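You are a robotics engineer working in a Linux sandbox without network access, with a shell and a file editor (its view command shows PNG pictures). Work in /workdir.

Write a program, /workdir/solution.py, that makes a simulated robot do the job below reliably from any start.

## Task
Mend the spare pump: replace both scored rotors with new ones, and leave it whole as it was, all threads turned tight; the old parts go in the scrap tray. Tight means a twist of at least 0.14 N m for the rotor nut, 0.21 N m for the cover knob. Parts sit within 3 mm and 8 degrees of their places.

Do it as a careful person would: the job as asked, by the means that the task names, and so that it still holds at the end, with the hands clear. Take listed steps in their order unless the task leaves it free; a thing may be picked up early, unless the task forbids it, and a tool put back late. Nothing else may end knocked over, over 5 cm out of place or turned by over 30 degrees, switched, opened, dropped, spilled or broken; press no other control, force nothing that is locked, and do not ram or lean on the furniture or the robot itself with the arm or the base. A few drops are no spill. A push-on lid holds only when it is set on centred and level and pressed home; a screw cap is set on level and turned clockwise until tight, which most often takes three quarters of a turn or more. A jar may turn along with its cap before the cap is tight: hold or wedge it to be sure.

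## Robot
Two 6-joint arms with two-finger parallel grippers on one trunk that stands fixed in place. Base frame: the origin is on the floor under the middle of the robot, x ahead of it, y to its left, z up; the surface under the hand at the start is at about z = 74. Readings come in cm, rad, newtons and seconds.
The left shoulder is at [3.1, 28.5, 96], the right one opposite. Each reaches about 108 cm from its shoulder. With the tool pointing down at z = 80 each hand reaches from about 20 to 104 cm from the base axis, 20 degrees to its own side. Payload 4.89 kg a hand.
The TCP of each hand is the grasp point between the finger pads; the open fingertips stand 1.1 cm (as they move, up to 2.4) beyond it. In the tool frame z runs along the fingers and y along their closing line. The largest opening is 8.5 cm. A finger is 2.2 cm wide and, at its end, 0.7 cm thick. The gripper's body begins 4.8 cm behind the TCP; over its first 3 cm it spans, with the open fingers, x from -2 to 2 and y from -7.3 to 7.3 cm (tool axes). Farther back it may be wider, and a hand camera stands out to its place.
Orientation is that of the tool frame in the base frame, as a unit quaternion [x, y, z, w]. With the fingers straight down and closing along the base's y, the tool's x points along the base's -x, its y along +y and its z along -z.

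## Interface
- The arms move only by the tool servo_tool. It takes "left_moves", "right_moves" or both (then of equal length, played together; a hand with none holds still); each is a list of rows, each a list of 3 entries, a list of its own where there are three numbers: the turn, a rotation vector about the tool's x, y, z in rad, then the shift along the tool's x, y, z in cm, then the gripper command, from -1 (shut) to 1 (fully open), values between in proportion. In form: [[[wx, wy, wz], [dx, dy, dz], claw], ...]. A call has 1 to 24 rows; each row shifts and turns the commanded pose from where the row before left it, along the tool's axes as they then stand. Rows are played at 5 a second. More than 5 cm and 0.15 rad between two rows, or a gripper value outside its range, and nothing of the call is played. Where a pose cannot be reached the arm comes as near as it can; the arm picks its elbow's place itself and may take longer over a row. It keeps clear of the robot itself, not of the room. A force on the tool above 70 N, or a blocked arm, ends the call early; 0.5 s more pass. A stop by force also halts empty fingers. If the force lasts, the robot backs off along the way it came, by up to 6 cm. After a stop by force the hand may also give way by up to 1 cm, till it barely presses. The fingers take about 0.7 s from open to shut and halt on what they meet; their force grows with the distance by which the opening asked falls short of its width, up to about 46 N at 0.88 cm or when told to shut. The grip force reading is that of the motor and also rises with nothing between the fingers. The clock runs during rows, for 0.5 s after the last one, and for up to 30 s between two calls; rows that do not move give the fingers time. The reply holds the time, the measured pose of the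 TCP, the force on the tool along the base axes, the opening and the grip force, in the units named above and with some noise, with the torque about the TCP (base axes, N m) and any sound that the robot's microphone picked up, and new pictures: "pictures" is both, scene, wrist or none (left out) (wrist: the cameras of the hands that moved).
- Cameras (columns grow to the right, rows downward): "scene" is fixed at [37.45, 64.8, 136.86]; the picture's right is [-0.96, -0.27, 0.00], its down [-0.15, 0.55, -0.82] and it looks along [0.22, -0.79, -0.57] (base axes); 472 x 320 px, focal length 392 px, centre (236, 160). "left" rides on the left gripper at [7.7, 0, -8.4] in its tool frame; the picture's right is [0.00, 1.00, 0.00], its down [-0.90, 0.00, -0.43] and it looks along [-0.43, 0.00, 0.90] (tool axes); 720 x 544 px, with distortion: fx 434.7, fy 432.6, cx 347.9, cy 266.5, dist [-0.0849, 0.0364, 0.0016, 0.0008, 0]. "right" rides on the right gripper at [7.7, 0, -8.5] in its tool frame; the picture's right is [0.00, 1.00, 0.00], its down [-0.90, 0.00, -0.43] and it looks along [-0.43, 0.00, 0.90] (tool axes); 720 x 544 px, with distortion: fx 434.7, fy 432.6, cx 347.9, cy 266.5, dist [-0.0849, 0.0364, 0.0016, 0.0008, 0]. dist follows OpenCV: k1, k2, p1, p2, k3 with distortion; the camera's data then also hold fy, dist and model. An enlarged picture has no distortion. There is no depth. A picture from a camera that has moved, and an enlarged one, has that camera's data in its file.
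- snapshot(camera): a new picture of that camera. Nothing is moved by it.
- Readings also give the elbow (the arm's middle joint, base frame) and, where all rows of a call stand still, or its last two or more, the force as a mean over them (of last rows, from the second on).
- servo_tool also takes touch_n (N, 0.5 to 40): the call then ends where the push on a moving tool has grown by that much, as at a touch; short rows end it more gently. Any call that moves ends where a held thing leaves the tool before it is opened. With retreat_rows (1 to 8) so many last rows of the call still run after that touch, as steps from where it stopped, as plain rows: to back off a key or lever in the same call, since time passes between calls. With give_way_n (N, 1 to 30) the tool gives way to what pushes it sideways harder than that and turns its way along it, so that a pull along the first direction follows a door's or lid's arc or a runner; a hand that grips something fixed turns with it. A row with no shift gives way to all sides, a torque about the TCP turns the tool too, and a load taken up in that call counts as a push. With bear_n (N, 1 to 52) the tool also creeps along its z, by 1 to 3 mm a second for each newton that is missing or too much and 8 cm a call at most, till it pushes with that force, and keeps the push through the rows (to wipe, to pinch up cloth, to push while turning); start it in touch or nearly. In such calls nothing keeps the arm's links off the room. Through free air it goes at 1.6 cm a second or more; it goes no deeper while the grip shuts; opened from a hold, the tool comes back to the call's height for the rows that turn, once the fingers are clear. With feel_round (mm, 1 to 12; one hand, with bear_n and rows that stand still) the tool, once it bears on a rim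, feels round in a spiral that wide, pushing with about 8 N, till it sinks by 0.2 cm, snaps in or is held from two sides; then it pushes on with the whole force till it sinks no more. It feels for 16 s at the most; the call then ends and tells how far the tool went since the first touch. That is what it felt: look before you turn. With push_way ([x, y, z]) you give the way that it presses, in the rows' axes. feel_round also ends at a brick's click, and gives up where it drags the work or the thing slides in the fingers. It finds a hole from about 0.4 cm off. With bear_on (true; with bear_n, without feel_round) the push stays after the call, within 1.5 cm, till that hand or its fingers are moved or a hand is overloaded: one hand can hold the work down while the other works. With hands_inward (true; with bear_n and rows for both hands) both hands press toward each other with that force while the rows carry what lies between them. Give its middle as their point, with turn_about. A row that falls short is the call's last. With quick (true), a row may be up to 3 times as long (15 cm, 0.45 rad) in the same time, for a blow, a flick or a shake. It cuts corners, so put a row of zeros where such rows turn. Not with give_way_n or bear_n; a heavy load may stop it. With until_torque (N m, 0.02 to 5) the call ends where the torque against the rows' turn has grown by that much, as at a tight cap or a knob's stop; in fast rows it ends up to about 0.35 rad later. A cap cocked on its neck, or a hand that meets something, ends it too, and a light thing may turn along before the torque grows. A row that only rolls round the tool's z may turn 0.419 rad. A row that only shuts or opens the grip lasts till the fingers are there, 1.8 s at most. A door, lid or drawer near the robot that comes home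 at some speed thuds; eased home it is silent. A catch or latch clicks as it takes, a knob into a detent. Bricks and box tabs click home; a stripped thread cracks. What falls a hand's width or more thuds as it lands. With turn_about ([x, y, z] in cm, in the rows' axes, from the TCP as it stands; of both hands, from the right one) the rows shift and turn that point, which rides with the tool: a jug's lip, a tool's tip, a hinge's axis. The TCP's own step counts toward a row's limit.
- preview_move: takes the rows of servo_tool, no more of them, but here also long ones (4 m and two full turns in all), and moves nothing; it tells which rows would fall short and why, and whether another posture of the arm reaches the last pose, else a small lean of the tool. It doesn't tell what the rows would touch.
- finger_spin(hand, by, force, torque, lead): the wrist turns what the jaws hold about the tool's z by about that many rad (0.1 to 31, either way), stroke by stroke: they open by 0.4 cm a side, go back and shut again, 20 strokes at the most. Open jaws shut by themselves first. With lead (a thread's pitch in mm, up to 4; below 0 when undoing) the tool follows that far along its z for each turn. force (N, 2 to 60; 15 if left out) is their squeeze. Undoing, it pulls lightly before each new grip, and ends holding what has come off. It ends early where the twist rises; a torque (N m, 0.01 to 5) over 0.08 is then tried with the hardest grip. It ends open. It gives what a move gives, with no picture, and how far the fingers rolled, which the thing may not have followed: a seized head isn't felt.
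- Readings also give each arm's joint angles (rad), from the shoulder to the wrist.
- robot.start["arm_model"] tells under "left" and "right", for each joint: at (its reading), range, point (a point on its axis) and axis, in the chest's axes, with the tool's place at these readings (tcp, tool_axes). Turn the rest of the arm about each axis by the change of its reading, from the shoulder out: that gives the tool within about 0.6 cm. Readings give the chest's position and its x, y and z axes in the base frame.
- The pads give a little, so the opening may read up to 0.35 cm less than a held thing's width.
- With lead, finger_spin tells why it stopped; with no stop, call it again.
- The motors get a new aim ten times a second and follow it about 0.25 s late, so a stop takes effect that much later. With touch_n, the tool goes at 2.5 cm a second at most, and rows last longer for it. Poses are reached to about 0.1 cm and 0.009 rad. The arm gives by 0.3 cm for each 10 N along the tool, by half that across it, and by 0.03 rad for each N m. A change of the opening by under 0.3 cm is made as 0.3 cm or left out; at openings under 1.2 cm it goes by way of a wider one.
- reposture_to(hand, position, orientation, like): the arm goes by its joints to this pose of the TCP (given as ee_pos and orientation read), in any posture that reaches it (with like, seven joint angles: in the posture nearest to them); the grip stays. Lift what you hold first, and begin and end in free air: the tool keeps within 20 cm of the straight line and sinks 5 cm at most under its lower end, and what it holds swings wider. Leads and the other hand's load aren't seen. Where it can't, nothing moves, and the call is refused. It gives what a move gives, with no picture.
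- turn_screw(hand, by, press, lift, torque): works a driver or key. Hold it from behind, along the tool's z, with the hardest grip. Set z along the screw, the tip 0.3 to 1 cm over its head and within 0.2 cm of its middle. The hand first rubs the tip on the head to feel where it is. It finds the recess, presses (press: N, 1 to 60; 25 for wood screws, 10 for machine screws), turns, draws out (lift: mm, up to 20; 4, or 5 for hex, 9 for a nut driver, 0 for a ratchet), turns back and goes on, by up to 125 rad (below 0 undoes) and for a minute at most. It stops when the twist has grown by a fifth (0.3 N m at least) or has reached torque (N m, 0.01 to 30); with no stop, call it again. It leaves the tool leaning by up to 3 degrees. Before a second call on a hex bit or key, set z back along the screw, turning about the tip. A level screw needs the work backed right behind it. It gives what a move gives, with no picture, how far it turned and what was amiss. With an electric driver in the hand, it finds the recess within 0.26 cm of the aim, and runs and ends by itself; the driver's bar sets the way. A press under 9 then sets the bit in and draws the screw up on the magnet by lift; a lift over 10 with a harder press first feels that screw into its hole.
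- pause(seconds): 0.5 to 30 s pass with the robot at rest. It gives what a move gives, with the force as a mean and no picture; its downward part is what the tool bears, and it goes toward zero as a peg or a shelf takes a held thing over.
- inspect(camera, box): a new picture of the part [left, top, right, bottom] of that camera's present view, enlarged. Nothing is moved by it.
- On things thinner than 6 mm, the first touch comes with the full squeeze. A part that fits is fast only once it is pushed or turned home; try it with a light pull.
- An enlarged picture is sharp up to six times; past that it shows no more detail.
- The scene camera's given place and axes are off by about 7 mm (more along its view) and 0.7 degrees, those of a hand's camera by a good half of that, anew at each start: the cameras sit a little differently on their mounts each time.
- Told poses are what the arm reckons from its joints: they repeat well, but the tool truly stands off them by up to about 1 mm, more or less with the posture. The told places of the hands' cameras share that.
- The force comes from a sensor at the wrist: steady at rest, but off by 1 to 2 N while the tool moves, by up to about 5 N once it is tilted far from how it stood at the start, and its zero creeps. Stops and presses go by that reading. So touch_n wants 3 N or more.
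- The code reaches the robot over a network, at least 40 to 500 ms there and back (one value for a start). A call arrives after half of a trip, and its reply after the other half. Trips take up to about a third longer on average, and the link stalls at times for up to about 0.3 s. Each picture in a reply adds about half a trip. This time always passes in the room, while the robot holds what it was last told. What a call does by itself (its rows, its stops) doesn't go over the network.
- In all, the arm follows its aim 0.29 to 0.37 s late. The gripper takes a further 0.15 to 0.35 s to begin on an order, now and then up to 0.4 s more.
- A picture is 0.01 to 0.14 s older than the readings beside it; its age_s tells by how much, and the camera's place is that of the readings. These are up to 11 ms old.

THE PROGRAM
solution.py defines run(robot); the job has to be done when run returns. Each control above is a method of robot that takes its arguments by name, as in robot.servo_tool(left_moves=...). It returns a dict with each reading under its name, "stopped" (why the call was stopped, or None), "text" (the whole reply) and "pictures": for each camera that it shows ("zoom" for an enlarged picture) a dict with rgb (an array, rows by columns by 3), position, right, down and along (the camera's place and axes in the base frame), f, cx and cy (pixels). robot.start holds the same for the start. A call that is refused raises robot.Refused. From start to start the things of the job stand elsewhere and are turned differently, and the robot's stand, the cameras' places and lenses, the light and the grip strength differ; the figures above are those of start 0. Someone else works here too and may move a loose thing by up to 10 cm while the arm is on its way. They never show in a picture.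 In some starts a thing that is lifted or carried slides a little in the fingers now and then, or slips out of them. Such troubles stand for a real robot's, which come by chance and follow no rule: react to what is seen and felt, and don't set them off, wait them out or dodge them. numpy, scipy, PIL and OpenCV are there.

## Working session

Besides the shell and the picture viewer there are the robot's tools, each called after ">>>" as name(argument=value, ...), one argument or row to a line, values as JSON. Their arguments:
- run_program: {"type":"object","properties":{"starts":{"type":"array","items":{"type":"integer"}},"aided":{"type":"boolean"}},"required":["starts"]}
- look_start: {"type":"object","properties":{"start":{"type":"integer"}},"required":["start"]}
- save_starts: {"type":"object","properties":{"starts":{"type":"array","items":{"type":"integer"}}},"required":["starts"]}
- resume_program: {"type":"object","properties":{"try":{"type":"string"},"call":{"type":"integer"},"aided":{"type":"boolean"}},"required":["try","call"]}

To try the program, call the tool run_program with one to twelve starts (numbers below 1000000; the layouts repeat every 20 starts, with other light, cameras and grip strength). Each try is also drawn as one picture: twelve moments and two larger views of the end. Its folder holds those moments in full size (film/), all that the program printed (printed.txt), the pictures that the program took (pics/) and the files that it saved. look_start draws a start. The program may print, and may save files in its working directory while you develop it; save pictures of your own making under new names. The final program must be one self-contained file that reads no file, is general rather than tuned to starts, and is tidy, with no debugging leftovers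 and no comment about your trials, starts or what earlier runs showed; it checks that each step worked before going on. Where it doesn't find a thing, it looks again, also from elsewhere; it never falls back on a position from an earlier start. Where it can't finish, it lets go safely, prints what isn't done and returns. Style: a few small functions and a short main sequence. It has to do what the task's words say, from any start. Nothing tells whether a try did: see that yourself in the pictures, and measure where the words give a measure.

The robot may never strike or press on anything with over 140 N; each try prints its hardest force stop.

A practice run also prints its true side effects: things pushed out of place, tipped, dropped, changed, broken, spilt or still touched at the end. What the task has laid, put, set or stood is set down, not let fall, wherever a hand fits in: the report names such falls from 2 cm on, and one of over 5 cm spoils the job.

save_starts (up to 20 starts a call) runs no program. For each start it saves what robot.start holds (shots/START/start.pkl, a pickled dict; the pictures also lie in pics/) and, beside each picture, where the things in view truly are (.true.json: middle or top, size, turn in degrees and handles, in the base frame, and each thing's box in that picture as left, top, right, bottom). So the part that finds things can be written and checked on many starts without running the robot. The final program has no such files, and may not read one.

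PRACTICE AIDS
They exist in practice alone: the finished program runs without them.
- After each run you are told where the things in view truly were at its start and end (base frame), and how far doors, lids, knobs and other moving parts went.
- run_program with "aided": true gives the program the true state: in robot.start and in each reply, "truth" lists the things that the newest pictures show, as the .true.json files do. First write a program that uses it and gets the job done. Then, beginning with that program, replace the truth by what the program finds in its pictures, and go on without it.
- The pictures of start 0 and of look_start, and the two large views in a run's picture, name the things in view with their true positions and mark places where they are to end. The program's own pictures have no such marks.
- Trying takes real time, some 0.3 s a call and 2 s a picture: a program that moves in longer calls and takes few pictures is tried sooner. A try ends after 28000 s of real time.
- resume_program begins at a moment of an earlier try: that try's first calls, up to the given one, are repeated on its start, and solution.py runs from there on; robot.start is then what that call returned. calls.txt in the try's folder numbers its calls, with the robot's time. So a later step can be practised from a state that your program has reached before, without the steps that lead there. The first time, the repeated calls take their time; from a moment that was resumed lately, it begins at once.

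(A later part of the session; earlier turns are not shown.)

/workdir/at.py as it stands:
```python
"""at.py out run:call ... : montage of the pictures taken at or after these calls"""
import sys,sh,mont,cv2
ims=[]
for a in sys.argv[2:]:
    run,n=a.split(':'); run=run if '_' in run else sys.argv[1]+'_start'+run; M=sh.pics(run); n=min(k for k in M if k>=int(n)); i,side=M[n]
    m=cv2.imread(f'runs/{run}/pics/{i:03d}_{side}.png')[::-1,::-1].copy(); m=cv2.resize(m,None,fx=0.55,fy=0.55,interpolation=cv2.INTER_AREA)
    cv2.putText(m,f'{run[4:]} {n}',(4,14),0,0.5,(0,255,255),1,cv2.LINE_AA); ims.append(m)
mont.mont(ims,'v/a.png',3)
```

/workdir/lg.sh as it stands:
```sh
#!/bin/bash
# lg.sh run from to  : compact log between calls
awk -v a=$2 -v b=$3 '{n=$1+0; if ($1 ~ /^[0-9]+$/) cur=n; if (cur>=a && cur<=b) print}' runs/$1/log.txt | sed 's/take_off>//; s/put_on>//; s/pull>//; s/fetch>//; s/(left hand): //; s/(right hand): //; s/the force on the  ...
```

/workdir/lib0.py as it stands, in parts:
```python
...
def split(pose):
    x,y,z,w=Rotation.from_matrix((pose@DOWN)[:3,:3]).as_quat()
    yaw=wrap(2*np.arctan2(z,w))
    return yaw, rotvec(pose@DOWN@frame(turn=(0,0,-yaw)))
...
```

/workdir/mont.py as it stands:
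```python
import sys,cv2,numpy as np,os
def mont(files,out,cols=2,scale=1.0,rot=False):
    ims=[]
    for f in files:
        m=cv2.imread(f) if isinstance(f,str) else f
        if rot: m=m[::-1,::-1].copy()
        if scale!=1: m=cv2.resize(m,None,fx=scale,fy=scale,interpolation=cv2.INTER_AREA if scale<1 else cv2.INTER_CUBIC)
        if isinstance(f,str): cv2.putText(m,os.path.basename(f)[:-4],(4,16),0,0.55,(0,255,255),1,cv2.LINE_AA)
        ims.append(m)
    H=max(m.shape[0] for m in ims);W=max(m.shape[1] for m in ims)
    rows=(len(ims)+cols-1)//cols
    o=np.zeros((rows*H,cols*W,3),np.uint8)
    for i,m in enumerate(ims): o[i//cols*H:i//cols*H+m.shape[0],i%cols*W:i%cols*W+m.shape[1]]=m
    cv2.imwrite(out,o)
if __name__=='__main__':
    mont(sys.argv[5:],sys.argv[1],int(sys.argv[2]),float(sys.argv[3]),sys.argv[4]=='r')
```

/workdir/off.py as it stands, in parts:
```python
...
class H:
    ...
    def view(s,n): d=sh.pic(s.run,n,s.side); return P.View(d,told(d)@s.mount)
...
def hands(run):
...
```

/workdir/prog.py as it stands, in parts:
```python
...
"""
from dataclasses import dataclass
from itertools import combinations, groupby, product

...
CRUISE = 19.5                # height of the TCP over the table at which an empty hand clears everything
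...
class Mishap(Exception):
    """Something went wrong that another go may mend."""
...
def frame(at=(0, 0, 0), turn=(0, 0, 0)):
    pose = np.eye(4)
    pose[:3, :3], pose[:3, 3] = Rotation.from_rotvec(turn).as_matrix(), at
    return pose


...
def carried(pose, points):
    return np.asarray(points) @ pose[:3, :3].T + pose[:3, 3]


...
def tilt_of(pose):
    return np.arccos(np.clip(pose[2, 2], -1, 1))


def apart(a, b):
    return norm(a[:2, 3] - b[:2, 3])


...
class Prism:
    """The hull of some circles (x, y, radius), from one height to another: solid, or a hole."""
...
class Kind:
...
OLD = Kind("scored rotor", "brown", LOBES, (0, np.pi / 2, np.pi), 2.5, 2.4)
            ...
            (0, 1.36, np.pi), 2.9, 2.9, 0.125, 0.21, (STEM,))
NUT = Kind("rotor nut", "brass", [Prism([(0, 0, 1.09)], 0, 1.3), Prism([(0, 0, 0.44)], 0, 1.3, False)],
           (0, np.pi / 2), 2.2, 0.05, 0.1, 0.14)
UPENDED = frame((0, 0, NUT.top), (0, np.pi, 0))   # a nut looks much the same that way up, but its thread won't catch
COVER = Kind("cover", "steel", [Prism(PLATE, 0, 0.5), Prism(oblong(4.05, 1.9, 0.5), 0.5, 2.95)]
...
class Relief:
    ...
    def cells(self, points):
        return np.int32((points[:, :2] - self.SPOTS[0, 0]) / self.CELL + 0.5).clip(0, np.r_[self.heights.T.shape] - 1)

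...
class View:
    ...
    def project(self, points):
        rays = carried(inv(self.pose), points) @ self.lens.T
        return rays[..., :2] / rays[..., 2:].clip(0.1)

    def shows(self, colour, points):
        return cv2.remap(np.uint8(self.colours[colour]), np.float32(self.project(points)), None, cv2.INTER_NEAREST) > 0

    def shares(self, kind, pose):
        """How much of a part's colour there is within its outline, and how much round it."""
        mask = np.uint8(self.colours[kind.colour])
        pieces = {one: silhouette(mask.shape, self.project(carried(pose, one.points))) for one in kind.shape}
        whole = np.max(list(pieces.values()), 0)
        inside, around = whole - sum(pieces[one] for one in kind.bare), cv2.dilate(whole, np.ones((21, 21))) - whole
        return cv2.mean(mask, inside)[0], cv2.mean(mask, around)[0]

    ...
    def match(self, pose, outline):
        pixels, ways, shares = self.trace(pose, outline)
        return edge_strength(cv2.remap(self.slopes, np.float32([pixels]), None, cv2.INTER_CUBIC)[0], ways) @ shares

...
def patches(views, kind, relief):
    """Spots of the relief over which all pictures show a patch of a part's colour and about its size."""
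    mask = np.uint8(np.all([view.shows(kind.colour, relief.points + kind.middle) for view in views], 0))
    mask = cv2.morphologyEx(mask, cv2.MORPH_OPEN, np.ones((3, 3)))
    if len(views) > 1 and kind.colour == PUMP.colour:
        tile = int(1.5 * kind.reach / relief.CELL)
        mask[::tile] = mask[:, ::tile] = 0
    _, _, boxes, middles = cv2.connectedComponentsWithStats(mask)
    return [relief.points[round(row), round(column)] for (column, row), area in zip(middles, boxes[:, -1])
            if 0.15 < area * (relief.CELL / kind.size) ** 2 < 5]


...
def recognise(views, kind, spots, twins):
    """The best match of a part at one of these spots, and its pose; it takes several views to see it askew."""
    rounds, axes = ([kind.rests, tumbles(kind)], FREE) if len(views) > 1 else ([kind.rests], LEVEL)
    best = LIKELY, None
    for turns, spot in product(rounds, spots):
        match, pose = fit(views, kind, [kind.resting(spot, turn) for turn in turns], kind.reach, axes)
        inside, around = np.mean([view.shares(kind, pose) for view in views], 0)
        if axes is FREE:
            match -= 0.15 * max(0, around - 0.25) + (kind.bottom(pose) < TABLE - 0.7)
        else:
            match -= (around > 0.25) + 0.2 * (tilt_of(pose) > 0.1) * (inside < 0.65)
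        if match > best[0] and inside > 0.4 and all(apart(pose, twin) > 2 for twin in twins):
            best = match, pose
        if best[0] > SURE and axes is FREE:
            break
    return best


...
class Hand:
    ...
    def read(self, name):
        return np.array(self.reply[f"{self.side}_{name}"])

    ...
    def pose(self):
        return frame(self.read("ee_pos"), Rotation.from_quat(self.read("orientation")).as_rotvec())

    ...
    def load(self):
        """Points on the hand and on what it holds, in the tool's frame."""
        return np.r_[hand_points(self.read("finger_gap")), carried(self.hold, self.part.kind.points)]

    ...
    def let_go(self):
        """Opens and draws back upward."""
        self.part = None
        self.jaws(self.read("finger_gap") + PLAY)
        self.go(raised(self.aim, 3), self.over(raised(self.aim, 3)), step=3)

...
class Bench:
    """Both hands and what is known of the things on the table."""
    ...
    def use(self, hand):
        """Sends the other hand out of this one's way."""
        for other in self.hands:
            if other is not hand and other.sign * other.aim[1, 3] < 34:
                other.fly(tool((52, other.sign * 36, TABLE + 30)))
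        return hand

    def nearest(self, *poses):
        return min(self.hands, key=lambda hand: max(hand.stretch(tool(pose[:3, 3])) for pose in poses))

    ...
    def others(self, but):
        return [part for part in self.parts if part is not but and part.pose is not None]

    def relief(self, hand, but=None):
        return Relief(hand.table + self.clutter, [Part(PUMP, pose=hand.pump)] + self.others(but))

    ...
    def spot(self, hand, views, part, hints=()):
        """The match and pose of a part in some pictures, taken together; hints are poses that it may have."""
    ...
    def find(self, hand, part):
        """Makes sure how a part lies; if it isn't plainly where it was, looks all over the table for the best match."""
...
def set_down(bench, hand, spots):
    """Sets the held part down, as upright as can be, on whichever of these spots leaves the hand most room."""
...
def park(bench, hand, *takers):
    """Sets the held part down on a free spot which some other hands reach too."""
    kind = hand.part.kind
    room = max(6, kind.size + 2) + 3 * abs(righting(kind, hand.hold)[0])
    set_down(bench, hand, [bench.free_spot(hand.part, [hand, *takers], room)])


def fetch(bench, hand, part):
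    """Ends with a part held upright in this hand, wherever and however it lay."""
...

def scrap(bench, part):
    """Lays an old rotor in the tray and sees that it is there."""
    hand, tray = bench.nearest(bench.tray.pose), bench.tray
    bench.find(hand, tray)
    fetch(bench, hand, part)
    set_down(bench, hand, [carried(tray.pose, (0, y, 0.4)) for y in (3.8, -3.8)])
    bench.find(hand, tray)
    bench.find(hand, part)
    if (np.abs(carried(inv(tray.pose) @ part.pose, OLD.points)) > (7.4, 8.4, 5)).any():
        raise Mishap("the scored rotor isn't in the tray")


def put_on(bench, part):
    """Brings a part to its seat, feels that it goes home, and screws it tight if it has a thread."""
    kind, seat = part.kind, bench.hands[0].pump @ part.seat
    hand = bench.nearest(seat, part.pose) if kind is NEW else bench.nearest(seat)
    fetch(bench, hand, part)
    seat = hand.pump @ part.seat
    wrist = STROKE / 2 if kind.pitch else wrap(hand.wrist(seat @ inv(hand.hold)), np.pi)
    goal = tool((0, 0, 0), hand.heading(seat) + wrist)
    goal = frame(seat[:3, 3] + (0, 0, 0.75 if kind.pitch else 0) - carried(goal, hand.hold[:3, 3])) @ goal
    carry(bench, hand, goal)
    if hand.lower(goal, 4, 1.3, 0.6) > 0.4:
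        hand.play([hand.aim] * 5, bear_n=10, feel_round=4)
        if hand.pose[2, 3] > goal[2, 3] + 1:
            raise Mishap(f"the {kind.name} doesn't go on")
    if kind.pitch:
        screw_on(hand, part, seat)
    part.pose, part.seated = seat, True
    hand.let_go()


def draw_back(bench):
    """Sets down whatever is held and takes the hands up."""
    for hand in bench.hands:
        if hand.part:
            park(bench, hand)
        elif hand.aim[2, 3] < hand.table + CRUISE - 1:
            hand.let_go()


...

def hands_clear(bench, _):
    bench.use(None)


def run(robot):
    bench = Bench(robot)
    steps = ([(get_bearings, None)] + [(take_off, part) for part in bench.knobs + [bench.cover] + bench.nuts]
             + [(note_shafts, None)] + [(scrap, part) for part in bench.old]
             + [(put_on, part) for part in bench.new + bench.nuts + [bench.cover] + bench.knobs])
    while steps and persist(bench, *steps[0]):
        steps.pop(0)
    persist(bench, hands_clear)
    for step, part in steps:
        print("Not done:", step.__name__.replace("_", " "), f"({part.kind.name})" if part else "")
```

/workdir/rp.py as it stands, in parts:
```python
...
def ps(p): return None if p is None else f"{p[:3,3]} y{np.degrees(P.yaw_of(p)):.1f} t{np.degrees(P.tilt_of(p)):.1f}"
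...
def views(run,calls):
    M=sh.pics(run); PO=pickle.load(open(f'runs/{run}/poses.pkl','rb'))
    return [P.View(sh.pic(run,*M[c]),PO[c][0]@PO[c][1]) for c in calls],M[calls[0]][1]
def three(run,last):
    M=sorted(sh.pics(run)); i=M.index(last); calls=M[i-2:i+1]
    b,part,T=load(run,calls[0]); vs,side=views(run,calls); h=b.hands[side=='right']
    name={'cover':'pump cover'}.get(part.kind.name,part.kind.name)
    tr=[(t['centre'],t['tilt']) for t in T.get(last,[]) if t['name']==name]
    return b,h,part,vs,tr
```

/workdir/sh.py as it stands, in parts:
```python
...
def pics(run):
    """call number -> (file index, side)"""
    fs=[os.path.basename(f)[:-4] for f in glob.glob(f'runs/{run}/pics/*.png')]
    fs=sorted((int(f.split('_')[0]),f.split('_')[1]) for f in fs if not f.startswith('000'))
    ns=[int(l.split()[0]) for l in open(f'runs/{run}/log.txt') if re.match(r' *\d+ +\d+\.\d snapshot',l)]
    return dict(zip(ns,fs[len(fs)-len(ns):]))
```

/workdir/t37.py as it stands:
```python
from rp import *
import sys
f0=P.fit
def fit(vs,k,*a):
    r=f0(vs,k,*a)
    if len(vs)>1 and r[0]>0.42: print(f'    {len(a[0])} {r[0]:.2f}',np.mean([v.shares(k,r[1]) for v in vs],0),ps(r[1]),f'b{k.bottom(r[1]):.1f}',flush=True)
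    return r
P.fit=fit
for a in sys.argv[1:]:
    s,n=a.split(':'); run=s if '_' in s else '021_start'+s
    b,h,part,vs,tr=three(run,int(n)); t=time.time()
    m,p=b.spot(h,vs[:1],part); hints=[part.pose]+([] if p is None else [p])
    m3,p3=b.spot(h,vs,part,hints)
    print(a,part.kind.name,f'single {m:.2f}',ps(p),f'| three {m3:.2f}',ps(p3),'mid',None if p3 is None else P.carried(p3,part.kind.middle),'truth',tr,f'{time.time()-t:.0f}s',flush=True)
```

```bash
cd /workdir && ./lg.sh 022_start19 477 503 200; python - <<'EOF'
import pickle
F,T=pickle.load(open('/workdir/runs/022_start19/finds.pkl','rb'))
for n in sorted(T)[:12]: print(n,[(t['centre'],t['tilt']) for t in T[n] if 'nut' in t['name']])
EOF
python at.py 022 19:487 19:489 19:491 19:498 19:500 19:502
```

```text
477 1070.3 r lower x12 [81.52 -1.79 85.62] y-174.8 t0.3 e[0.02 0.02 0.01] F[ 0.2 0.6 -0.3] Tz0.0 g2.2 w-2.90 {'touch_n': 4} 
478 1074.2 r screw_on>stroke x16 [81.54 -1.81 85.53] y-147.2 t0.2 e[ 0.04 -0. 0.01] F[ 0.2 0.5 -0.7] Tz0.0 g2.2 w2.90 {'until_torque': 0.1} 
479 1075.3 r screw_on>comes_off x2 [81.55 -1.78 85.8 ] y-147.1 t0.2 e[ 0.05 0.03 -0. ] F[ 0. 0.5 -0.9] Tz-0.01 g2.2 w2.90 
## [479 1075s] Mishap: the rotor nut's thread didn't catch.
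480 1076.7 r set_down>carry>go x3 [81.51 -1.81 88.01] y-147.1 t0.2 e[ 0.01 -0. 0.01] F[ 0.2 0.4 -0.7] Tz-0.01 g2.2 w2.90 
481 1078.0 r park>set_down>carry x3 [75.82 -1.87 87.93] y-145.6 t0.2 e[ 0.02 -0.01 -0.07] F[ 0.4 0.5 -0.7] Tz0.01 g2.2 w2.90 
482 1079.3 r set_down>carry>go x3 [75.84 -1.87 86. ] y-145.6 t0.2 e[ 0.04 -0.01 0. ] F[ 0.2 0.5 -0.1] Tz0.0 g2.2 w2.90 
483 1080.6 r park>set_down>carry x3 [70.12 -1.89 85.96] y-144.1 t0.3 e[ 0. 0.03 -0.04] F[ 0.2 0.8 -0.3] Tz0.0 g2.2 w2.90 
484 1083.0 r set_down>carry>go x8 [70.11 -1.88 78.04] y-144.1 t0.2 e[-0.01 0.04 0.04] F[ 0.1 0.4 -0.1] Tz0.01 g2.2 w2.90 
485 1087.7 r park>set_down>carry x20 [66.33 -1.87 78.03] y93.1 t55.1 e[0.01 0.09 0.03] F[0.2 3.8 1. ] Tz-0.05 g2.2 w-0.72 
486 1088.8 r set_down>carry>go x2 [66.35 -1.9 78.02] y93.1 t54.8 e[0.03 0.06 0.02] F[0.3 3.6 1.1] Tz-0.05 g2.2 w-0.72 
487 1091.2 r park>set_down>lower x15 [66.28 -1.94 76.38] y93.0 t54.9 e[-0.04 0.02 1.55] F[0.1 3.4 2.8] Tz-0.03 g2.2 w-0.72 {'touch_n': 4} 9 TOUCH
488 1092.5 r set_down>let_go>jaws x1 [66.28 -1.94 76.38] y93.0 t54.9 e[-0.04 0.01 0. ] F[0.1 3.2 2. ] Tz-0.02 g3.68 w-0.72 
489 1094.8 r set_down>let_go>go x8 [66.39 -1.91 93.39] y93.0 t54.9 e[ 0.07 0.04 -0.01] F[0.3 3.5 0.8] Tz-0.06 g3.68 w-0.72 
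490 1099.2 r look>fly>go x14 [66.39 -3.58 93.36] y-0.0 t0.1 e[ 0.03 0. -0.03] F[ 0.2 0.7 -0.1] Tz0.0 g8.52 w0.38 
491 1099.2 snapshot {'camera': 'right'} find>examine>look
 fit1 rotor nut 0.80 c[0.6 0. ] [66.41 -4.35 73.89] y1.3 t0.0 | d[ 0.01 -0.85 -0.76] dy0 T125
 fit1 rotor nut 0.65 c[0.62 0. ] [79.69 2.27 84.17] y4.0 t0.0 | d[13.29 5.77 9.52] dy0 T125
 fit1 rotor nut 0.70 c[0.82 0. ] [82.85 3.11 81.67] y4.6 t0.0 | d[16.45 6.61 7.02] dy0 T125
 fit1 rotor nut 0.54 c[0.73 0.31] [86.09 4.03 79.28] y-77.8 t90.0 | d[19.82 6.89 3.98] dy0 T125
 found rotor nut [66.41 -4.35 75.19] y1.3 t180.0 | d[ 0.01 -0.85 -0.76] dy0 T125
492 1102.6 r grip>fly>go x7 [65.47 -4.6 93.39] y16.0 t35.4 e[-0.06 0.01 -0.01] F[ 0.5 1.5 -1. ] Tz-0.09 g3.76 w0.09 
493 1104.1 r grip>lower>go x4 [65.52 -4.59 81.73] y16.5 t35.5 e[-0.01 0.02 0.06] F[ 0.2 1.4 -1. ] Tz-0.08 g3.76 w0.08 
494 1106.0 r pick>grip>lower x12 [65.55 -4.59 79.74] y16.4 t35.5 e[0.01 0.02 3.07] F[ 0.2 1.1 -1.4] Tz-0.06 g3.76 w0.08 {'touch_n': 8} 7 TOUCH
## [494 1106s] Mishap: something is in the way of the fingers at the rotor nut.
495 1107.3 r draw_back>let_go>jaws x1 [65.55 -4.6 79.79] y16.5 t35.5 e[0.02 0.01 0.05] F[ 0.3 1.3 -1.4] Tz-0.06 g5.24 w0.08 
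496 1109.5 r draw_back>let_go>go x7 [65.52 -4.65 93.47] y16.5 t35.5 e[-0.01 -0.04 0.08] F[ 0. 1.4 -1.7] Tz-0.1 g5.24 w0.08 
497 1112.2 r look>fly>go x7 [66.42 -4.32 93.42] y-0.2 t0.3 e[0.01 0.03 0.02] F[-0.1 0.7 0. ] Tz-0.01 g8.52 w0.37 
498 1112.2 snapshot {'camera': 'right'} find>examine>look
 fit1 rotor nut 0.80 c[0.58 0. ] [66.39 -4.39 73.89] y4.0 t0.0 | d[-0.01 -0.89 -0.76] dy0 T125
 fit1 rotor nut 0.64 c[0.62 0. ] [79.67 2.2 84.17] y5.8 t0.0 | d[13.27 5.7 9.52] dy0 T125
 fit1 rotor nut 0.69 c[0.82 0. ] [82.82 3.11 81.67] y3.0 t0.0 | d[16.42 6.61 7.02] dy0 T125
 fit1 rotor nut 0.53 c[0.75 0.29] [86.27 4.18 79.28] y-78.6 t90.0 | d[20. 7.04 3.98] dy0 T125
499 1115.0 r look>fly>go x8 [66.42 -4.32 93.42] y-91.6 t0.3 e[0. 0.02 0.02] F[-0.1 0.6 0.1] Tz0.0 g8.52 w1.97 
500 1115.0 snapshot {'camera': 'right'} find>examine>look
501 1118.2 r look>fly>go x12 [66.44 -4.3 93.46] y91.8 t0.0 e[0.02 0.03 0.05] F[ 0.1 0.6 -0.2] Tz0.0 g8.52 w-1.23 
502 1118.2 snapshot {'camera': 'right'} find>examine>look
 fit3 rotor nut 0.81 c[0.39 0. ] [66.5 -4.26 73.79] y-0.4 t6.1 | d[ 0.07 -0.82 -0.87] dy0 T125
 fit3 rotor nut 0.81 c[0.39 0. ] [66.49 -4.26 73.76] y-2.3 t5.7 | d[ 0.06 -0.82 -0.89] dy0 T125
 fit3 rotor nut 0.46 c[0. 0.] [81.78 -2.17 81.32] y-5.0 t11.3 | d[15.3 1.42 6.66] dy0 T125
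 fit3 rotor nut 0.81 c[0.39 0. ] [66.44 -4.38 75.08] y-36.7 t173.9 | d[ 0.07 -0.81 -0.87] dy0 T125
 fit3 rotor nut 0.81 c[0.39 0. ] [66.5 -4.25 73.78] y26.6 t6.2 | d[ 0.07 -0.82 -0.88] dy0 T125
 fit3 rotor nut 0.46 c[0. 0.] [81.78 -2.17 81.36] y-40.7 t11.8 | d[15.28 1.42 6.7 ] dy0 T125
503 1133.4 r use>fly>go x15 [ 51.91 -35.95 104.04] y-0.0 t0.3 e[-0.09 0.05 0.04] F[ 0.3 0.8 -0.5] Tz-0.01 g8.52 w-0.16 
459 [([81.5, 2.7, 83.6], 0), ([78.4, -13.9, 74.6], 180)]
463 [([78.4, -13.9, 74.6], 180)]
```

View /workdir/v/a.png

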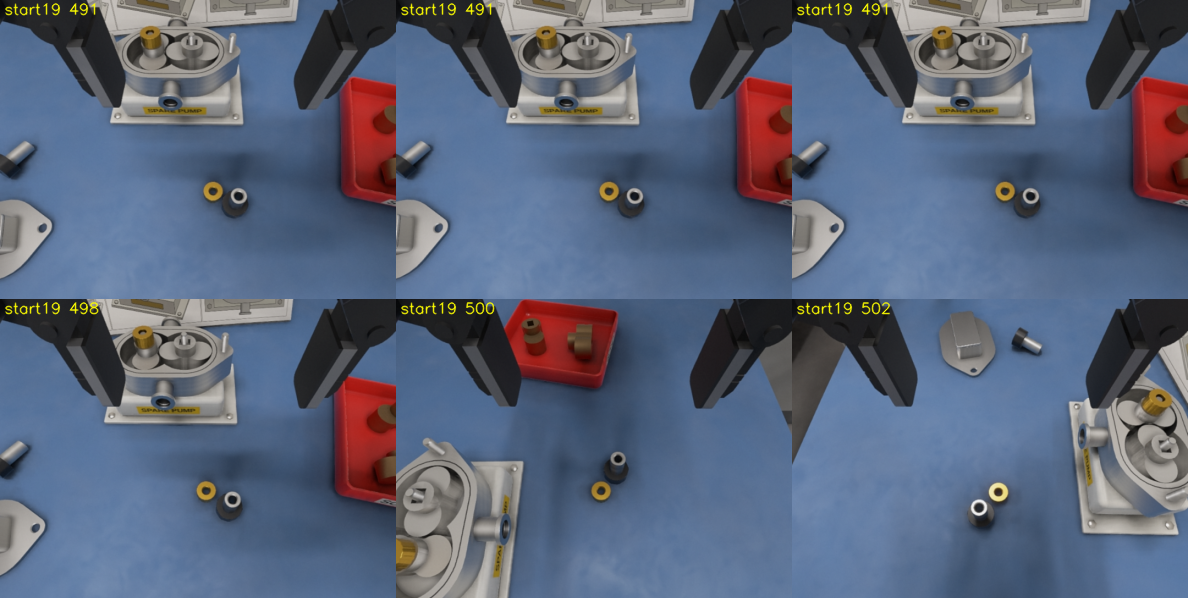

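```bash
cd /workdir && cat > t40.py <<'EOF'
import re,glob,numpy as np,collections
R=collections.defaultdict(list)
for f in sorted(glob.glob('runs/01[79]_*/log.txt')+glob.glob('runs/02[01]*/log.txt')):
    for l in open(f):
        m=re.match(r' +fit(\d) (\D+) (0\.\d+) c\[([^\]]*)\] (.*?) \| d\[(.*?)\]',l)
        if m and float(m[3])>0.42:
            i,a=map(float,m[4].split()); d=np.linalg.norm(np.array(m[6].split(),float))
            if 0.15<i<0.5 and a<0.25: R[m[2],m[1],d<1].append((float(m[3]),i))
for k,v in sorted(R.items()): print(k,len(v),sorted(set(v),key=lambda x:x[1])[:28])
EOF
python t40.py | cut -c1-420
```

```text
('cover knob', '1', np.False_) 8 [(0.46, 0.18), (0.43, 0.18), (0.43, 0.25), (0.55, 0.31), (0.54, 0.32), (0.49, 0.37), (0.48, 0.38), (0.43, 0.45)]
('cover knob', '1', np.True_) 3 [(0.62, 0.43), (0.74, 0.45), (0.67, 0.46)]
('cover knob', '3', np.True_) 1 [(0.67, 0.47)]
('new rotor', '1', np.False_) 94 [(0.49, 0.17), (0.55, 0.17), (0.56, 0.18), (0.53, 0.18), (0.62, 0.18), (0.44, 0.18), (0.45, 0.18), (0.51, 0.19), (0.63, 0.19), (0.62, 0.21), (0.43, 0.22), (0.44, 0.23), (0.48, 0.24), (0.62, 0.24), (0.59, 0.24), (0.43, 0.26), (0.57, 0.26), (0.58, 0.29), (0.43, 0.31), (0.46, 0.32), (0.51, 0.33), (0.62, 0.34), (0.61, 0.35), (0.47, 0.37), (0.5, 0.38), (0.47, 0.39), (0.49, 0.41), (0.58, 0.
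('new rotor', '1', np.True_) 15 [(0.49, 0.31), (0.51, 0.33), (0.55, 0.34), (0.56, 0.36), (0.47, 0.37), (0.49, 0.37), (0.54, 0.39), (0.54, 0.42), (0.46, 0.47), (0.47, 0.48), (0.56, 0.48), (0.56, 0.49)]
('rotor nut', '1', np.False_) 15 [(0.68, 0.17), (0.59, 0.23), (0.59, 0.31), (0.61, 0.36), (0.59, 0.36), (0.5, 0.4), (0.49, 0.41), (0.64, 0.42), (0.45, 0.42), (0.83, 0.43), (0.44, 0.45), (0.52, 0.46), (0.65, 0.46), (0.45, 0.47), (0.78, 0.49)]
('rotor nut', '1', np.True_) 1 [(0.7, 0.48)]
('scored rotor', '1', np.False_) 6 [(0.54, 0.22), (0.47, 0.24), (0.51, 0.26), (0.51, 0.3), (0.61, 0.43), (0.49, 0.47)]
('scored rotor', '3', np.False_) 1 [(0.44, 0.25)]
('scrap tray', '1', np.True_) 1 [(0.71, 0.33)]
```

```bash
cd /workdir && cat > t41.py <<'EOF'
from rp import *
import mont,cv2
ims=[]
for run,n,at in (('022_start19',498,(66.4,-4.35,75)),('022_start19',500,(66.4,-4.35,75)),('022_start19',502,(66.4,-4.35,75))):
    (v,),side=views(run,[n]); d=sh.pic(run,*sh.pics(run)[n]); rgb=cv2.undistort(np.float32(d['rgb']),v.lens,np.array(d['dist']))
    r,g,b=np.log(cv2.GaussianBlur(rgb,None,1.5)+10).transpose(2,0,1)
    rosy,yellow,light=(t-np.median(t[b-r>0.3]) for t in (r-g,g-b,(r+g+b)/3))
    u,w=np.int32(v.project(np.array(at))); sl=np.s_[w-32:w+32,u-32:u+32]
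    print(n,v.shares(P.NUT,P.frame((66.41,-4.35,73.89))),'top',rgb[w,u+12],rosy[w,u+12],yellow[w,u+12],light[w,u+12])
    row=[np.uint8(rgb[sl][...,::-1]),np.dstack([np.uint8(v.colours[c][sl])*255 for c in('steel','brass','brown')])]
    ims+=[cv2.resize(x,(192,192),interpolation=0) for x in row]
mont.mont(ims,'v/a.png',6)
EOF
python t41.py
```

```text
498 (0.5852813852813853, 0.0) top [186.56 146.81  50.81] 0.44579983 1.182795 0.024733067
500 (0.5951134380453752, 0.0) top [164.42 127.69  45.84] 0.45941448 1.1572902 -0.09209967
502 (0.0008726003490401396, 0.0) top [238.99 230.94 177.91] 0.2507193 0.49935055 0.5380292
```

View /workdir/v/a.png

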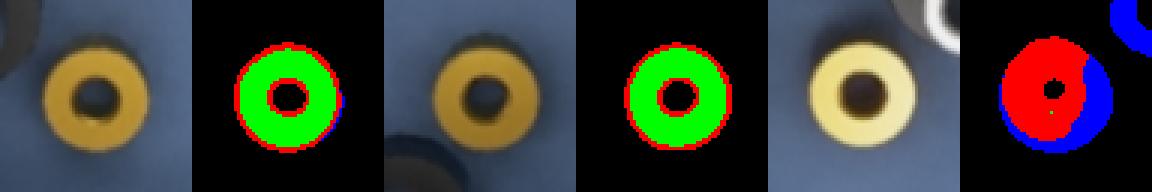

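```bash
cd /workdir && python - <<'EOF'
s=open('prog.py').read()
def rep(a,b):
    global s
    assert s.count(a)==1,(s.count(a),a)
    s=s.replace(a,b)
rep('''"""Spots of the relief over which all pictures show a patch of a part's colour and about its size."""
    mask = np.uint8(np.all([view.shows(kind.colour, relief.points + kind.middle) for view in views], 0))
''','''"""Spots of the relief over which most pictures show a patch of a part's colour and about its size."""
    mask = np.uint8(np.mean([view.shows(kind.colour, relief.points + kind.middle) for view in views], 0) > 0.5)
''')
rep("inside, around = np.mean([view.shares","inside, around = np.median([view.shares")
rep('''NUT = Kind("rotor nut", "brass", [Prism([(0, 0, 1.09)], 0, 1.3), Prism([(0, 0, 0.44)], 0, 1.3, False)],
           (0, np.pi / 2), 2.2, 0.05, 0.1, 0.14)
''','''NUT = Kind("rotor nut", "brass", [Prism([(0, 0, 1.09)], 0, 1.3), Prism([(0, 0, 0.44)], 0, 1.3, False)],
           (0, np.pi / 2), 2.2, 0.05, 0.1, 0.14)
''')
rep("if match > best[0] and inside > 0.4 and","if match > best[0] and inside > min(0.4, 1 - match) and")
a=s.index('def scrap(bench, part):'); b=s.index('def put_on(')
s=s[:a]+'''def scrap(bench, part):
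    """Lays an old rotor in the tray, unless it is seen to be there."""
    hand, tray = bench.nearest(bench.tray.pose), bench.tray
    for _ in range(4):
        bench.find(hand, tray)
        bench.find(hand, part)
        if (np.abs(carried(inv(tray.pose) @ part.pose, OLD.points)) < (7.4, 8.4, 5)).all():
            return
        fetch(bench, hand, part)
        set_down(bench, hand, [carried(tray.pose, (0, y, 0.4)) for y in (3.8, -3.8)])
    raise Mishap("the scored rotor doesn't stay in the tray")


'''+s[b:]
a=s.index('def draw_back(bench):')
s=s[:a]+'''def hands_clear(bench, _):
    bench.use(None)


def draw_back(bench):
    """Sets down whatever is held and takes the hands up."""
    for hand in bench.hands:
        if hand.part:
            park(bench, hand)
        elif hand.aim[2, 3] < hand.table + CRUISE - 1:
            hand.let_go()


def look_round(bench, part):
    """Looks again at the loose things near a part, which may have been moved into the way."""
    for other in bench.others(part):
        if not other.seated and apart(other.pose, part.pose) < 20:
            with suppress(Mishap):
                bench.find(bench.nearest(other.pose), other)


def persist(bench, step, part):
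    """Tries a step till it works, each time from how things then are; tells whether it did."""
    for _ in range(8):
        try:
            draw_back(bench)
            if part and part.misses:
                look_round(bench, part)
            step(bench, part)
            return True
        except (Mishap, bench.hands[0].robot.Refused) as mishap:
            print(f"Mishap: {mishap}.")
            if part:
                part.seated = False
    return False


def run(robot):
    bench = Bench(robot)
    scrapping = [(scrap, part) for part in bench.old]
    steps = [(get_bearings, None)] + [(take_off, part) for part in bench.knobs + [bench.cover] + bench.nuts]
    steps += [(note_shafts, None)] + scrapping
    steps += [(put_on, part) for part in bench.new + bench.nuts + [bench.cover] + bench.knobs] + scrapping
    while steps and persist(bench, *steps[0]):
        steps.pop(0)
    persist(bench, hands_clear, None)
    for step, part in steps:
        print("Not done:", step.__name__.replace("_", " "), f"({part.kind.name})" if part else "")
'''
rep('from dataclasses import dataclass\n','from contextlib import suppress\nfrom dataclasses import dataclass\n')
open('prog.py','w').write(s)
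EOF
grep -n "min(0.4, 1 - match)" prog.py; python t37.py 022_start19:502 12:175 18:236 15:121 9:258 3:278 2>&1 | grep -v "^    " | cut -c1-230
```

```text
362:        if match > best[0] and inside > min(0.4, 1 - match) and all(apart(pose, twin) > 2 for twin in twins):
022_start19:502 rotor nut single 0.80 [66.39 -4.39 73.89] y4.0 t0.0 | three 0.81 [66.5  -4.26 73.79] y-0.4 t6.1 mid [66.47 -4.32 74.43] truth [] 2s
12:175 rotor nut single 0.42 None | three 0.42 None mid None truth [([70.7, -4.4, 82.8], 90), ([71.5, -6.8, 83.6], 0)] 16s
18:236 rotor nut single 0.42 None | three 0.65 [79.98 -2.11 80.59] y177.9 t92.8 mid [79.33 -2.09 80.56] truth [([68.8, 7.1, 74.6], 0), ([79.3, -2.1, 80.4], 90)] 2s
15:121 cover knob single 0.74 [77.6  -9.37 74.69] y-173.0 t77.9 | three 0.70 [77.64 -9.35 74.68] y-173.7 t79.0 mid [75.45 -9.61 75.11] truth [([69.5, 14.4, 76.2], 0), ([75.5, -9.7, 75.3], 78)] 3s
9:258 scored rotor single 0.59 [ 62.94 -22.88  75.98] y-156.0 t90.0 | three 0.62 [ 62.93 -22.88  75.97] y-156.3 t89.4 mid [ 61.28 -23.6   75.99] truth [([56.7, -31.8, 76.2], 0), ([61.3, -23.5, 75.9], 90)] 10s
3:278 scored rotor single 0.60 [ 79.68 -12.81  75.66] y111.8 t90.0 | three 0.56 [ 79.67 -12.77  75.75] y112.0 t90.1 mid [ 78.99 -11.1   75.75] truth [([78.9, -11.1, 75.5], 90), ([76.5, -1.8, 81.1], 0)] 10s
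```

```bash
cd /workdir && cat > t42.py <<'EOF'
from rp import *
import cv2,mont
b,h,part,vs,tr=three('021_start12',175); print(tr,ps(part.pose)); k=part.kind
rel=b.relief(h,part)
print([np.round(s,1).tolist() for s in P.patches(vs,k,rel)])
sh_=np.array([v.shows(k.colour,rel.points+k.middle) for v in vs])
c=rel.cells(np.array([[70.7,-4.4]]))[0]; sl=np.s_[c[1]-50:c[1]+50,c[0]-50:c[0]+50]
ims=[np.uint8(sh_.transpose(1,2,0)[sl])*255,cv2.applyColorMap(np.uint8((rel.heights[sl]-74)*20),cv2.COLORMAP_JET)]
mont.mont([cv2.resize(x,(400,400),interpolation=0) for x in ims],'v/a.png',2)
EOF
python t42.py; ./lg.sh 021_start12 171 176 150 | grep fit
```

```text
[([70.7, -4.4, 82.8], 90), ([71.5, -6.8, 83.6], 0)] [66.73 -7.05 86.33] y78.8 t0.7
[[71.2, -6.6, 84.3], [72.8, -5.8, 81.8], [72.0, -4.2, 79.3]]
 fit1 rotor nut 0.51 c[0.77 0.48] [77.5 -6.41 75.13] y36.6 t90.0 | d[ 6.52 0.78 -8.47] dy0 T0
 fit1 rotor nut 0.58 c[0.78 0.1 ] [70.54 -6.81 84.27] y1.5 t0.0 | d[-0.96 -0.01 1.32] dy0 T0
 fit1 rotor nut 0.63 c[0.9 0.17] [72.25 -6.7 81.77] y-3.7 t0.0 | d[ 0.75 0.1 -1.18] dy0 T0
 fit1 rotor nut 0.48 c[0.97 0.26] [71.77 -4.49 80.43] y33.9 t90.0 | d[ 1.61 0.27 -2.37] dy0 T90
 fit1 rotor nut 0.48 c[0.03 0.21] [78.2 -2.45 75.53] y106.3 t90.0 | d[ 7.32 2.57 -7.27] dy0 T90
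 fit3 rotor nut 0.50 c[0.12 0.13] [67.74 -5.74 87.03] y179.9 t88.3 | d[-4.41 1.06 3.45] dy0 T0
 fit3 rotor nut 0.43 c[0.85 0.19] [71.42 -4.79 82.09] y126.8 t75.0 | d[ 0.35 0.12 -0.54] dy0 T90
 fit3 rotor nut 0.38 c[0.08 0.15] [71.36 -2.2 81.72] y10.7 t11.4 | d[ 0.55 2.26 -0.44] dy0 T90
 fit3 rotor nut 0.48 c[0.12 0.13] [67.75 -5.77 87.04] y10.9 t88.8 | d[-4.4 1.04 3.46] dy0 T0
 fit3 rotor nut 0.62 c[0.91 0.15] [70.21 -4.69 82.75] y30.3 t87.4 | d[ 0.04 0.08 -0.02] dy0 T90
```

View /workdir/v/a.png

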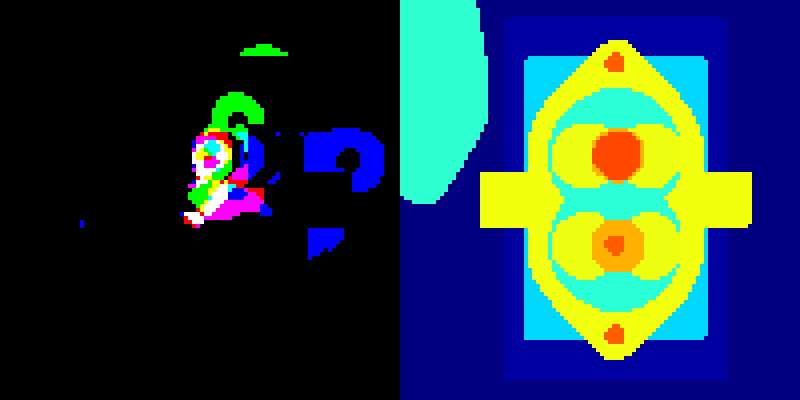

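```bash
cd /workdir && sed -i 's/    if len(views) > 1 and kind.colour == PUMP.colour:/    if len(views) > 1:/' prog.py && python t37.py 12:175 2>&1 | cut -c1-230 | tail -5
cat > t43.py <<'EOF'
from rp import *
import sys,glob,re
cases=[]
for f in sorted(glob.glob('runs/021_*/log.txt')):
    n=None; k3=False
    for l in open(f):
        if 'snapshot' in l: n=int(l.split()[0]); k3=False
        if 'fit3' in l: k3=True
        m=re.match(r' +found (\D+) (\[.*?\]) (y\S+) (t\S+) \| d\[(.*?)\] dy\S+ T(\d+)',l)
        if m and k3 and np.linalg.norm(np.array(m[5].split(),float))<1.2: cases.append((f.split('/')[1],n,np.array(m[2][1:-1].split(),float),m[4]))
for run,n,pos,t in cases[int(sys.argv[1])::2]:
    b,h,part,vs,tr=three(run,n); t0=time.time()
    lead=P.frame(np.r_[P.carried(vs[0].pose@np.linalg.inv(h.mount),(0,0,0))[:2],74]) if P.apart(part.pose,vs[0].pose@np.linalg.inv(h.mount))>4 else part.pose
    m,p=b.spot(h,vs[:1],part); m3,p3=b.spot(h,vs,part,[lead]+([] if p is None else [p]))
    print(run[9:],n,part.kind.name,f'{m3:.2f}','NONE' if p3 is None else f'd{np.linalg.norm(p3[:3,3]-pos):.1f} t{np.degrees(P.tilt_of(p3)):.0f}',t,f'{time.time()-t0:.0f}s',flush=True)
EOF
(timeout 560 python t43.py 0 > o1.txt 2>&1 &); timeout 560 python t43.py 1 > o2.txt 2>&1; sleep 20; cat o1.txt o2.txt
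```

```text
    49 0.50 [0.12 0.13] [67.74 -5.74 87.03] y179.9 t88.3 b85.9
    49 0.67 [0.84 0.15] [71.54 -6.73 82.91] y1.6 t1.7 b82.9
    49 0.67 [0.84 0.15] [71.55 -6.72 82.91] y1.7 t2.0 b82.9
    49 0.63 [0.92 0.15] [70.21 -4.7  82.74] y35.6 t87.6 b81.7
12:175 rotor nut single 0.42 None | three 0.63 [70.21 -4.7  82.74] y35.6 t87.6 mid [70.75 -4.33 82.77] truth [([70.7, -4.4, 82.8], 90), ([71.5, -6.8, 83.6], 0)] 6s
0 217 rotor nut 0.69 d0.0 t1 t0.0 4s
10 136 cover 0.69 d0.1 t4 t0.0 8s
10 158 cover 0.72 d0.1 t5 t5.1 4s
12 182 rotor nut 0.60 d0.0 t90 t90.0 3s
12 196 rotor nut 0.60 d0.0 t90 t89.9 2s
12 210 rotor nut 0.61 d0.0 t90 t90.3 2s
1 124 cover knob 0.59 d0.2 t78 t77.4 10s
10 147 cover 0.70 d0.1 t4 t0.0 4s
12 175 rotor nut 0.63 d0.0 t88 t87.4 6s
12 189 rotor nut 0.60 d0.0 t90 t90.1 2s
12 203 rotor nut 0.60 d0.0 t90 t90.0 2s
12 217 rotor nut 0.61 d0.0 t91 t90.8 2s
14 290 scored rotor 0.63 d0.0 t91 t90.4 6s
15 121 cover knob 0.70 d0.1 t79 t79.0 4s
15 551 cover knob 0.63 d0.1 t90 t89.8 3s
16 140 cover 0.72 d0.1 t5 t0.0 13s
Traceback (most recent call last):
  File "/workdir/t43.py", line 12, in <module>
    b,h,part,vs,tr=three(run,n); t0=time.time()
                   ~~~~~^^^^^^^
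  File "/workdir/rp.py", line 20, in three
    tr=[(t['centre'],t['tilt']) for t in T.get(last,[]) if t['name']==name]
         ~^^^^^^^^^^
KeyError: 'centre'
```

```bash
cd /workdir && sed -i "s/if t\['name'\]==name\]/if t['name']==name and 'centre' in t]/" rp.py && sed -i 's/cases\[int(sys.argv\[1\])::2\]/cases[int(sys.argv[1])::2][int(sys.argv[2]):]/' t43.py && timeout 570 python t43.py 1 10 > o2.txt 2>&1; tail -n +7 o1.txt; echo; cat o2.txt
```

```text
16 295 scrap tray 0.61 d0.1 t2 t0.0 3s
18 236 rotor nut 0.60 d0.9 t94 t92.9 2s
18 258 rotor nut 0.65 d0.0 t87 t87.2 3s
18 280 rotor nut 0.65 d0.0 t92 t92.2 2s
19 570 cover knob 0.67 d0.1 t78 t77.8 6s
19 655 cover knob 0.66 d0.3 t77 t77.3 3s
19 731 cover knob 0.72 d0.2 t180 t179.8 5s
3 135 cover 0.57 d0.0 t0 t0.0 5s
3 278 scored rotor 0.56 d0.1 t90 t89.9 7s
3 361 new rotor 0.67 d0.0 t90 t89.8 32s
9 258 scored rotor 0.62 d0.0 t89 t89.4 12s
9 552 cover knob 0.62 d0.1 t90 t89.6 3s
```

```bash
cd /workdir && pgrep -fa t43; timeout 500 python t43.py 0 6 2>&1 | tail -20
```

```text
8164 timeout 560 python t43.py 0
14 268 scored rotor 0.54 d0.0 t88 t87.7 207s
14 350 new rotor 0.63 d0.1 t1 t0.0 82s
15 531 cover knob 0.67 d0.2 t180 t179.8 8s
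15 616 cover knob 0.67 d0.1 t78 t77.6 14s
16 274 scored rotor 0.62 d0.0 t1 t0.0 17s
18 225 rotor nut 0.62 d0.9 t96 t94.7 6s
18 247 rotor nut 0.66 d0.0 t93 t93.0 3s
18 269 rotor nut 0.66 d0.0 t87 t87.5 3s
18 291 rotor nut 0.66 d1.1 t91 t93.3 3s
19 635 cover knob 0.70 d0.2 t180 t179.8 8s
19 715 cover knob 0.64 d0.2 t83 t82.9 5s
19 751 cover knob 0.66 d0.2 t77 t77.2 5s
```

>>> resume_program(
  try="021_start19",
  call=457,
  aided=true,
)

```text
start 19: the program ran to its end; ended at 1418 s after 178 calls; force stops 0; side effects: none; picture: runs/023_start19/film.png
truly, at the start (base frame, cm): new rotor middle [73.1, 21.5, 75.8], turned -46.0 degrees; new rotor middle [68.2, 6.5, 75.8], turned 4.0 degrees; pump cover middle [81.5, 0.5, 83.3], turned -90.0 degrees; cover knob middle [81.5, 7.3, 84.5], turned -90.0 degrees; cover knob middle [81.5, -6.3, 84.5], turned -90.0 degrees; scrap tray top [72.9, -28.9, 74.4], turned -103.0 degrees; scrap tray middle [72.9, -28.9, 75.5], turned -103.0 degrees
truly, at the end (base frame, cm): 
[479 1076s] rotor nut's thread didn't catch. [523 1158s] rotor nut's thread didn't catch. [556 1216s] Mishap: something is in the way of the fingers at the rotor nut. [635 1418s] EXC in put_on 6 SystemExit() cpu 73 mem 212
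```

```bash
cd /workdir && ./lg.sh 023_start19 485 636 170 | grep -v " fit" | grep -v "carry\|fly>go\|stroke\|wind_back\|snapshot\|tighten\|let_go>go\|lower>go"; tail -5 runs/023_start19/log.txt | cut -c1-200
```

```text
487 1091.4 r park>set_down>lower x15 [66.31 -1.95 76.36] y92.8 t55.0 e[-0.01 0.03 1.55] F[0.2 3.9 2.7] Tz-0.05 g2.2 w-0.72 {'touch_n': 4} 9 TOUCH
488 1092.7 r set_down>let_go>jaws x1 [66.31 -1.96 76.36] y92.8 t55.0 e[-0.01 0.01 -0. ] F[0. 3.7 1.8] Tz-0.01 g3.68 w-0.72 
 found rotor nut [66.66 -4.7 75.19] y-2.4 t180.0 | d[ 0.26 -1.2 -0.76] dy0 T125
494 1107.2 r pick>grip>lower x11 [65.87 -5.16 76.62] y27.9 t35.4 e[ 0.02 -0.04 -0.05] F[ 0.4 1.2 -1. ] Tz-0.05 g3.76 w-0.13 {'touch_n': 8} 
496 1108.6 r pick>grip>go x2 [65.98 -5.13 76.67] y28.5 t35.5 e[ 0.03 -0.01 -0. ] F[ 0.1 0.8 -1.3] Tz-0.03 g3.76 w-0.14 
497 1110.1 r pick>grip>jaws x1 [65.98 -5.14 76.7 ] y28.5 t35.5 e[ 0.02 -0.02 0.03] F[ 0.5 0.5 -0.8] Tz-0.02 g2.2 w-0.14 
503 1119.5 r park>set_down>lower x15 [59.48 -9.06 77.38] y88.4 t54.8 e[ 0.01 -0.02 2.72] F[0.3 3.7 1. ] Tz-0.01 g2.2 w-0.67 {'touch_n': 4} 4 TOUCH
504 1120.8 r set_down>let_go>jaws x1 [59.48 -9.06 77.4 ] y88.2 t54.9 e[ 0.01 -0.02 0.02] F[0.1 3.9 1.3] Tz0.0 g3.68 w-0.67 
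 found rotor nut [57.86 -4.85 73.89] y2.1 t0.0 | d[-0.14 -0.05 -0.06] dy0 T180
510 1135.2 r pick>grip>lower x11 [57.91 -4.84 76.52] y29.9 t0.1 e[ 0.05 0.01 -0. ] F[ 0.3 0.5 -0.4] Tz0.01 g3.72 w-0.11 {'touch_n': 8} 
512 1136.6 r pick>grip>go x2 [57.91 -4.84 76.53] y31.3 t0.1 e[-0.01 0.04 0.01] F[ 0.2 0.3 -0.2] Tz0.0 g3.72 w-0.14 
513 1137.9 r pick>grip>jaws x1 [57.98 -4.94 76.55] y31.3 t0.1 e[ 0.06 -0.06 0.03] F[0.1 0.5 0.2] Tz0.0 g2.16 w-0.14 
521 1153.2 r lower x13 [81.44 -1.85 85.61] y-174.8 t0.2 e[-0.03 -0.04 0.01] F[ 0.5 0.7 -0.3] Tz0.01 g2.16 w-2.90 {'touch_n': 4} 
523 1158.5 r screw_on>comes_off x2 [81.45 -1.8 85.81] y-146.8 t0.3 e[-0.02 0.01 0.02] F[ 0.3 0.4 -0.9] Tz0.0 g2.16 w2.89 
## [523 1158s] Mishap: the rotor nut's thread didn't catch.
533 1173.9 r park>set_down>lower x14 [67.21 -3.28 76.69] y-72.2 t35.7 e[-0.04 0.02 1.5 ] F[0.6 2.8 1.4] Tz-0.1 g2.16 w1.88 {'touch_n': 4} 8 TOUCH
534 1175.2 r set_down>let_go>jaws x1 [67.2 -3.29 76.68] y-72.2 t35.7 e[-0.04 0.01 -0.01] F[0.3 2.9 1.1] Tz-0.09 g3.68 w1.88 
 found rotor nut [67.55 -4.6 75.19] y5.1 t180.0 | d[-0.15 -0. -0.06] dy0 T180
540 1189.2 r pick>grip>lower x11 [66.74 -4.91 76.67] y20.0 t35.6 e[ 0.06 0.01 -0. ] F[ 0.2 1.3 -0.9] Tz-0.06 g3.72 w0.01 {'touch_n': 8} 
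542 1190.5 r pick>grip>go x2 [66.87 -4.91 76.66] y24.4 t35.6 e[ 0.01 0.05 -0.01] F[ 0.2 1. -1.2] Tz-0.04 g3.72 w-0.07 
543 1191.8 r pick>grip>jaws x1 [66.87 -4.91 76.67] y24.4 t35.6 e[0.01 0.04 0. ] F[ 0.2 1. -1.4] Tz-0.04 g2.2 w-0.07 
549 1201.2 r park>set_down>lower x15 [59.61 -9.11 77.34] y84.2 t54.9 e[ 0.01 -0.03 2.68] F[0.3 3.3 1. ] Tz0.01 g2.2 w-0.62 {'touch_n': 4} 4 TOUCH
550 1202.6 r set_down>let_go>jaws x1 [59.61 -9.12 77.36] y84.2 t54.9 e[-0. -0.05 0.02] F[0.2 3.2 1.5] Tz0.03 g3.68 w-0.62 
 found rotor nut [58.31 -8.27 73.89] y2.2 t0.0 | d[-0.09 -0.07 -0.06] dy0 T0
556 1216.3 r pick>grip>lower x11 [58.37 -8.24 77.16] y14.9 t0.3 e[0.07 0.03 0.64] F[0.1 0.6 0.8] Tz-0.01 g3.68 w0.10 {'touch_n': 8} 11 TOUCH
## [556 1216s] Mishap: something is in the way of the fingers at the rotor nut.
557 1217.6 r draw_back>let_go>jaws x1 [58.37 -8.25 77.16] y14.9 t0.3 e[0.07 0.02 0. ] F[ 0.5 0.4 -0.3] Tz0.0 g5.16 w0.10 
 found cover knob [72.31 19.4 74.8 ] y154.6 t78.8 | d[ 0.02 0.04 -0.07] dy0 T78
 found rotor nut [58.35 -8.28 73.89] y-7.4 t0.0 | d[-0.05 -0.08 -0.06] dy0 T0
595 1316.6 r pick>grip>lower x11 [58.37 -8.27 76.49] y30.0 t0.1 e[ 0.02 0.01 -0.03] F[0.2 0.7 0.1] Tz0.0 g3.64 w-0.17 {'touch_n': 8} 
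597 1318.0 r pick>grip>go x2 [58.36 -8.27 76.5 ] y33.1 t0.1 e[-0. 0. -0.02] F[0.5 0.2 0.1] Tz0.0 g3.64 w-0.22 
598 1319.3 r pick>grip>jaws x1 [58.36 -8.27 76.5 ] y33.1 t0.1 e[-0. -0. -0.02] F[0.4 0.2 0.3] Tz0.0 g2.2 w-0.22 
608 1335.8 r lower x13 [81.52 -1.79 86.19] y-175.0 t0.1 e[0.03 0.02 0.64] F[-0.2 0.9 -0.2] Tz-0.01 g2.2 w-2.90 {'touch_n': 4} 11 TOUCH
610 1340.8 r screw_on>comes_off x2 [81.5 -1.79 86.09] y-147.1 t0.1 e[ 0.01 0.02 -0.29] F[-0.3 0.9 -7.9] Tz-0.01 g2.2 w2.90 
634 1416.1 r let_go>jaws x1 [81.5 -1.79 85.43] y40.2 t0.1 e[0. 0. 0.] F[ 0.1 0.6 -0.2] Tz-0.01 g3.68 w-0.37 
Traceback (most recent call last):
 File "/workdir/dev.py", line 118, in run
 try: (body or P.run)(Robot(robot)); dig('END')
 ~~~~~~~~~~~~~~~^^^^^^^^^^^^^^
 File "/workdir/prog.py", line 979, in run
 while steps and persist(bench, *steps[0]):
 ~~~~~~~^^^^^^^^^^^^^^^^^^
 File "/workdir/dev.py", line 110, in persist
 if S.get('stop')==name: raise SystemExit
 ^^^^^^^^^^^^^^^^
SystemExit

## [635 1418s] EXC in put_on 6 SystemExit()
    if S.get('stop')==name: raise SystemExit
                            ^^^^^^^^^^^^^^^^
SystemExit

## [635 1418s] EXC in put_on 6 SystemExit()
```

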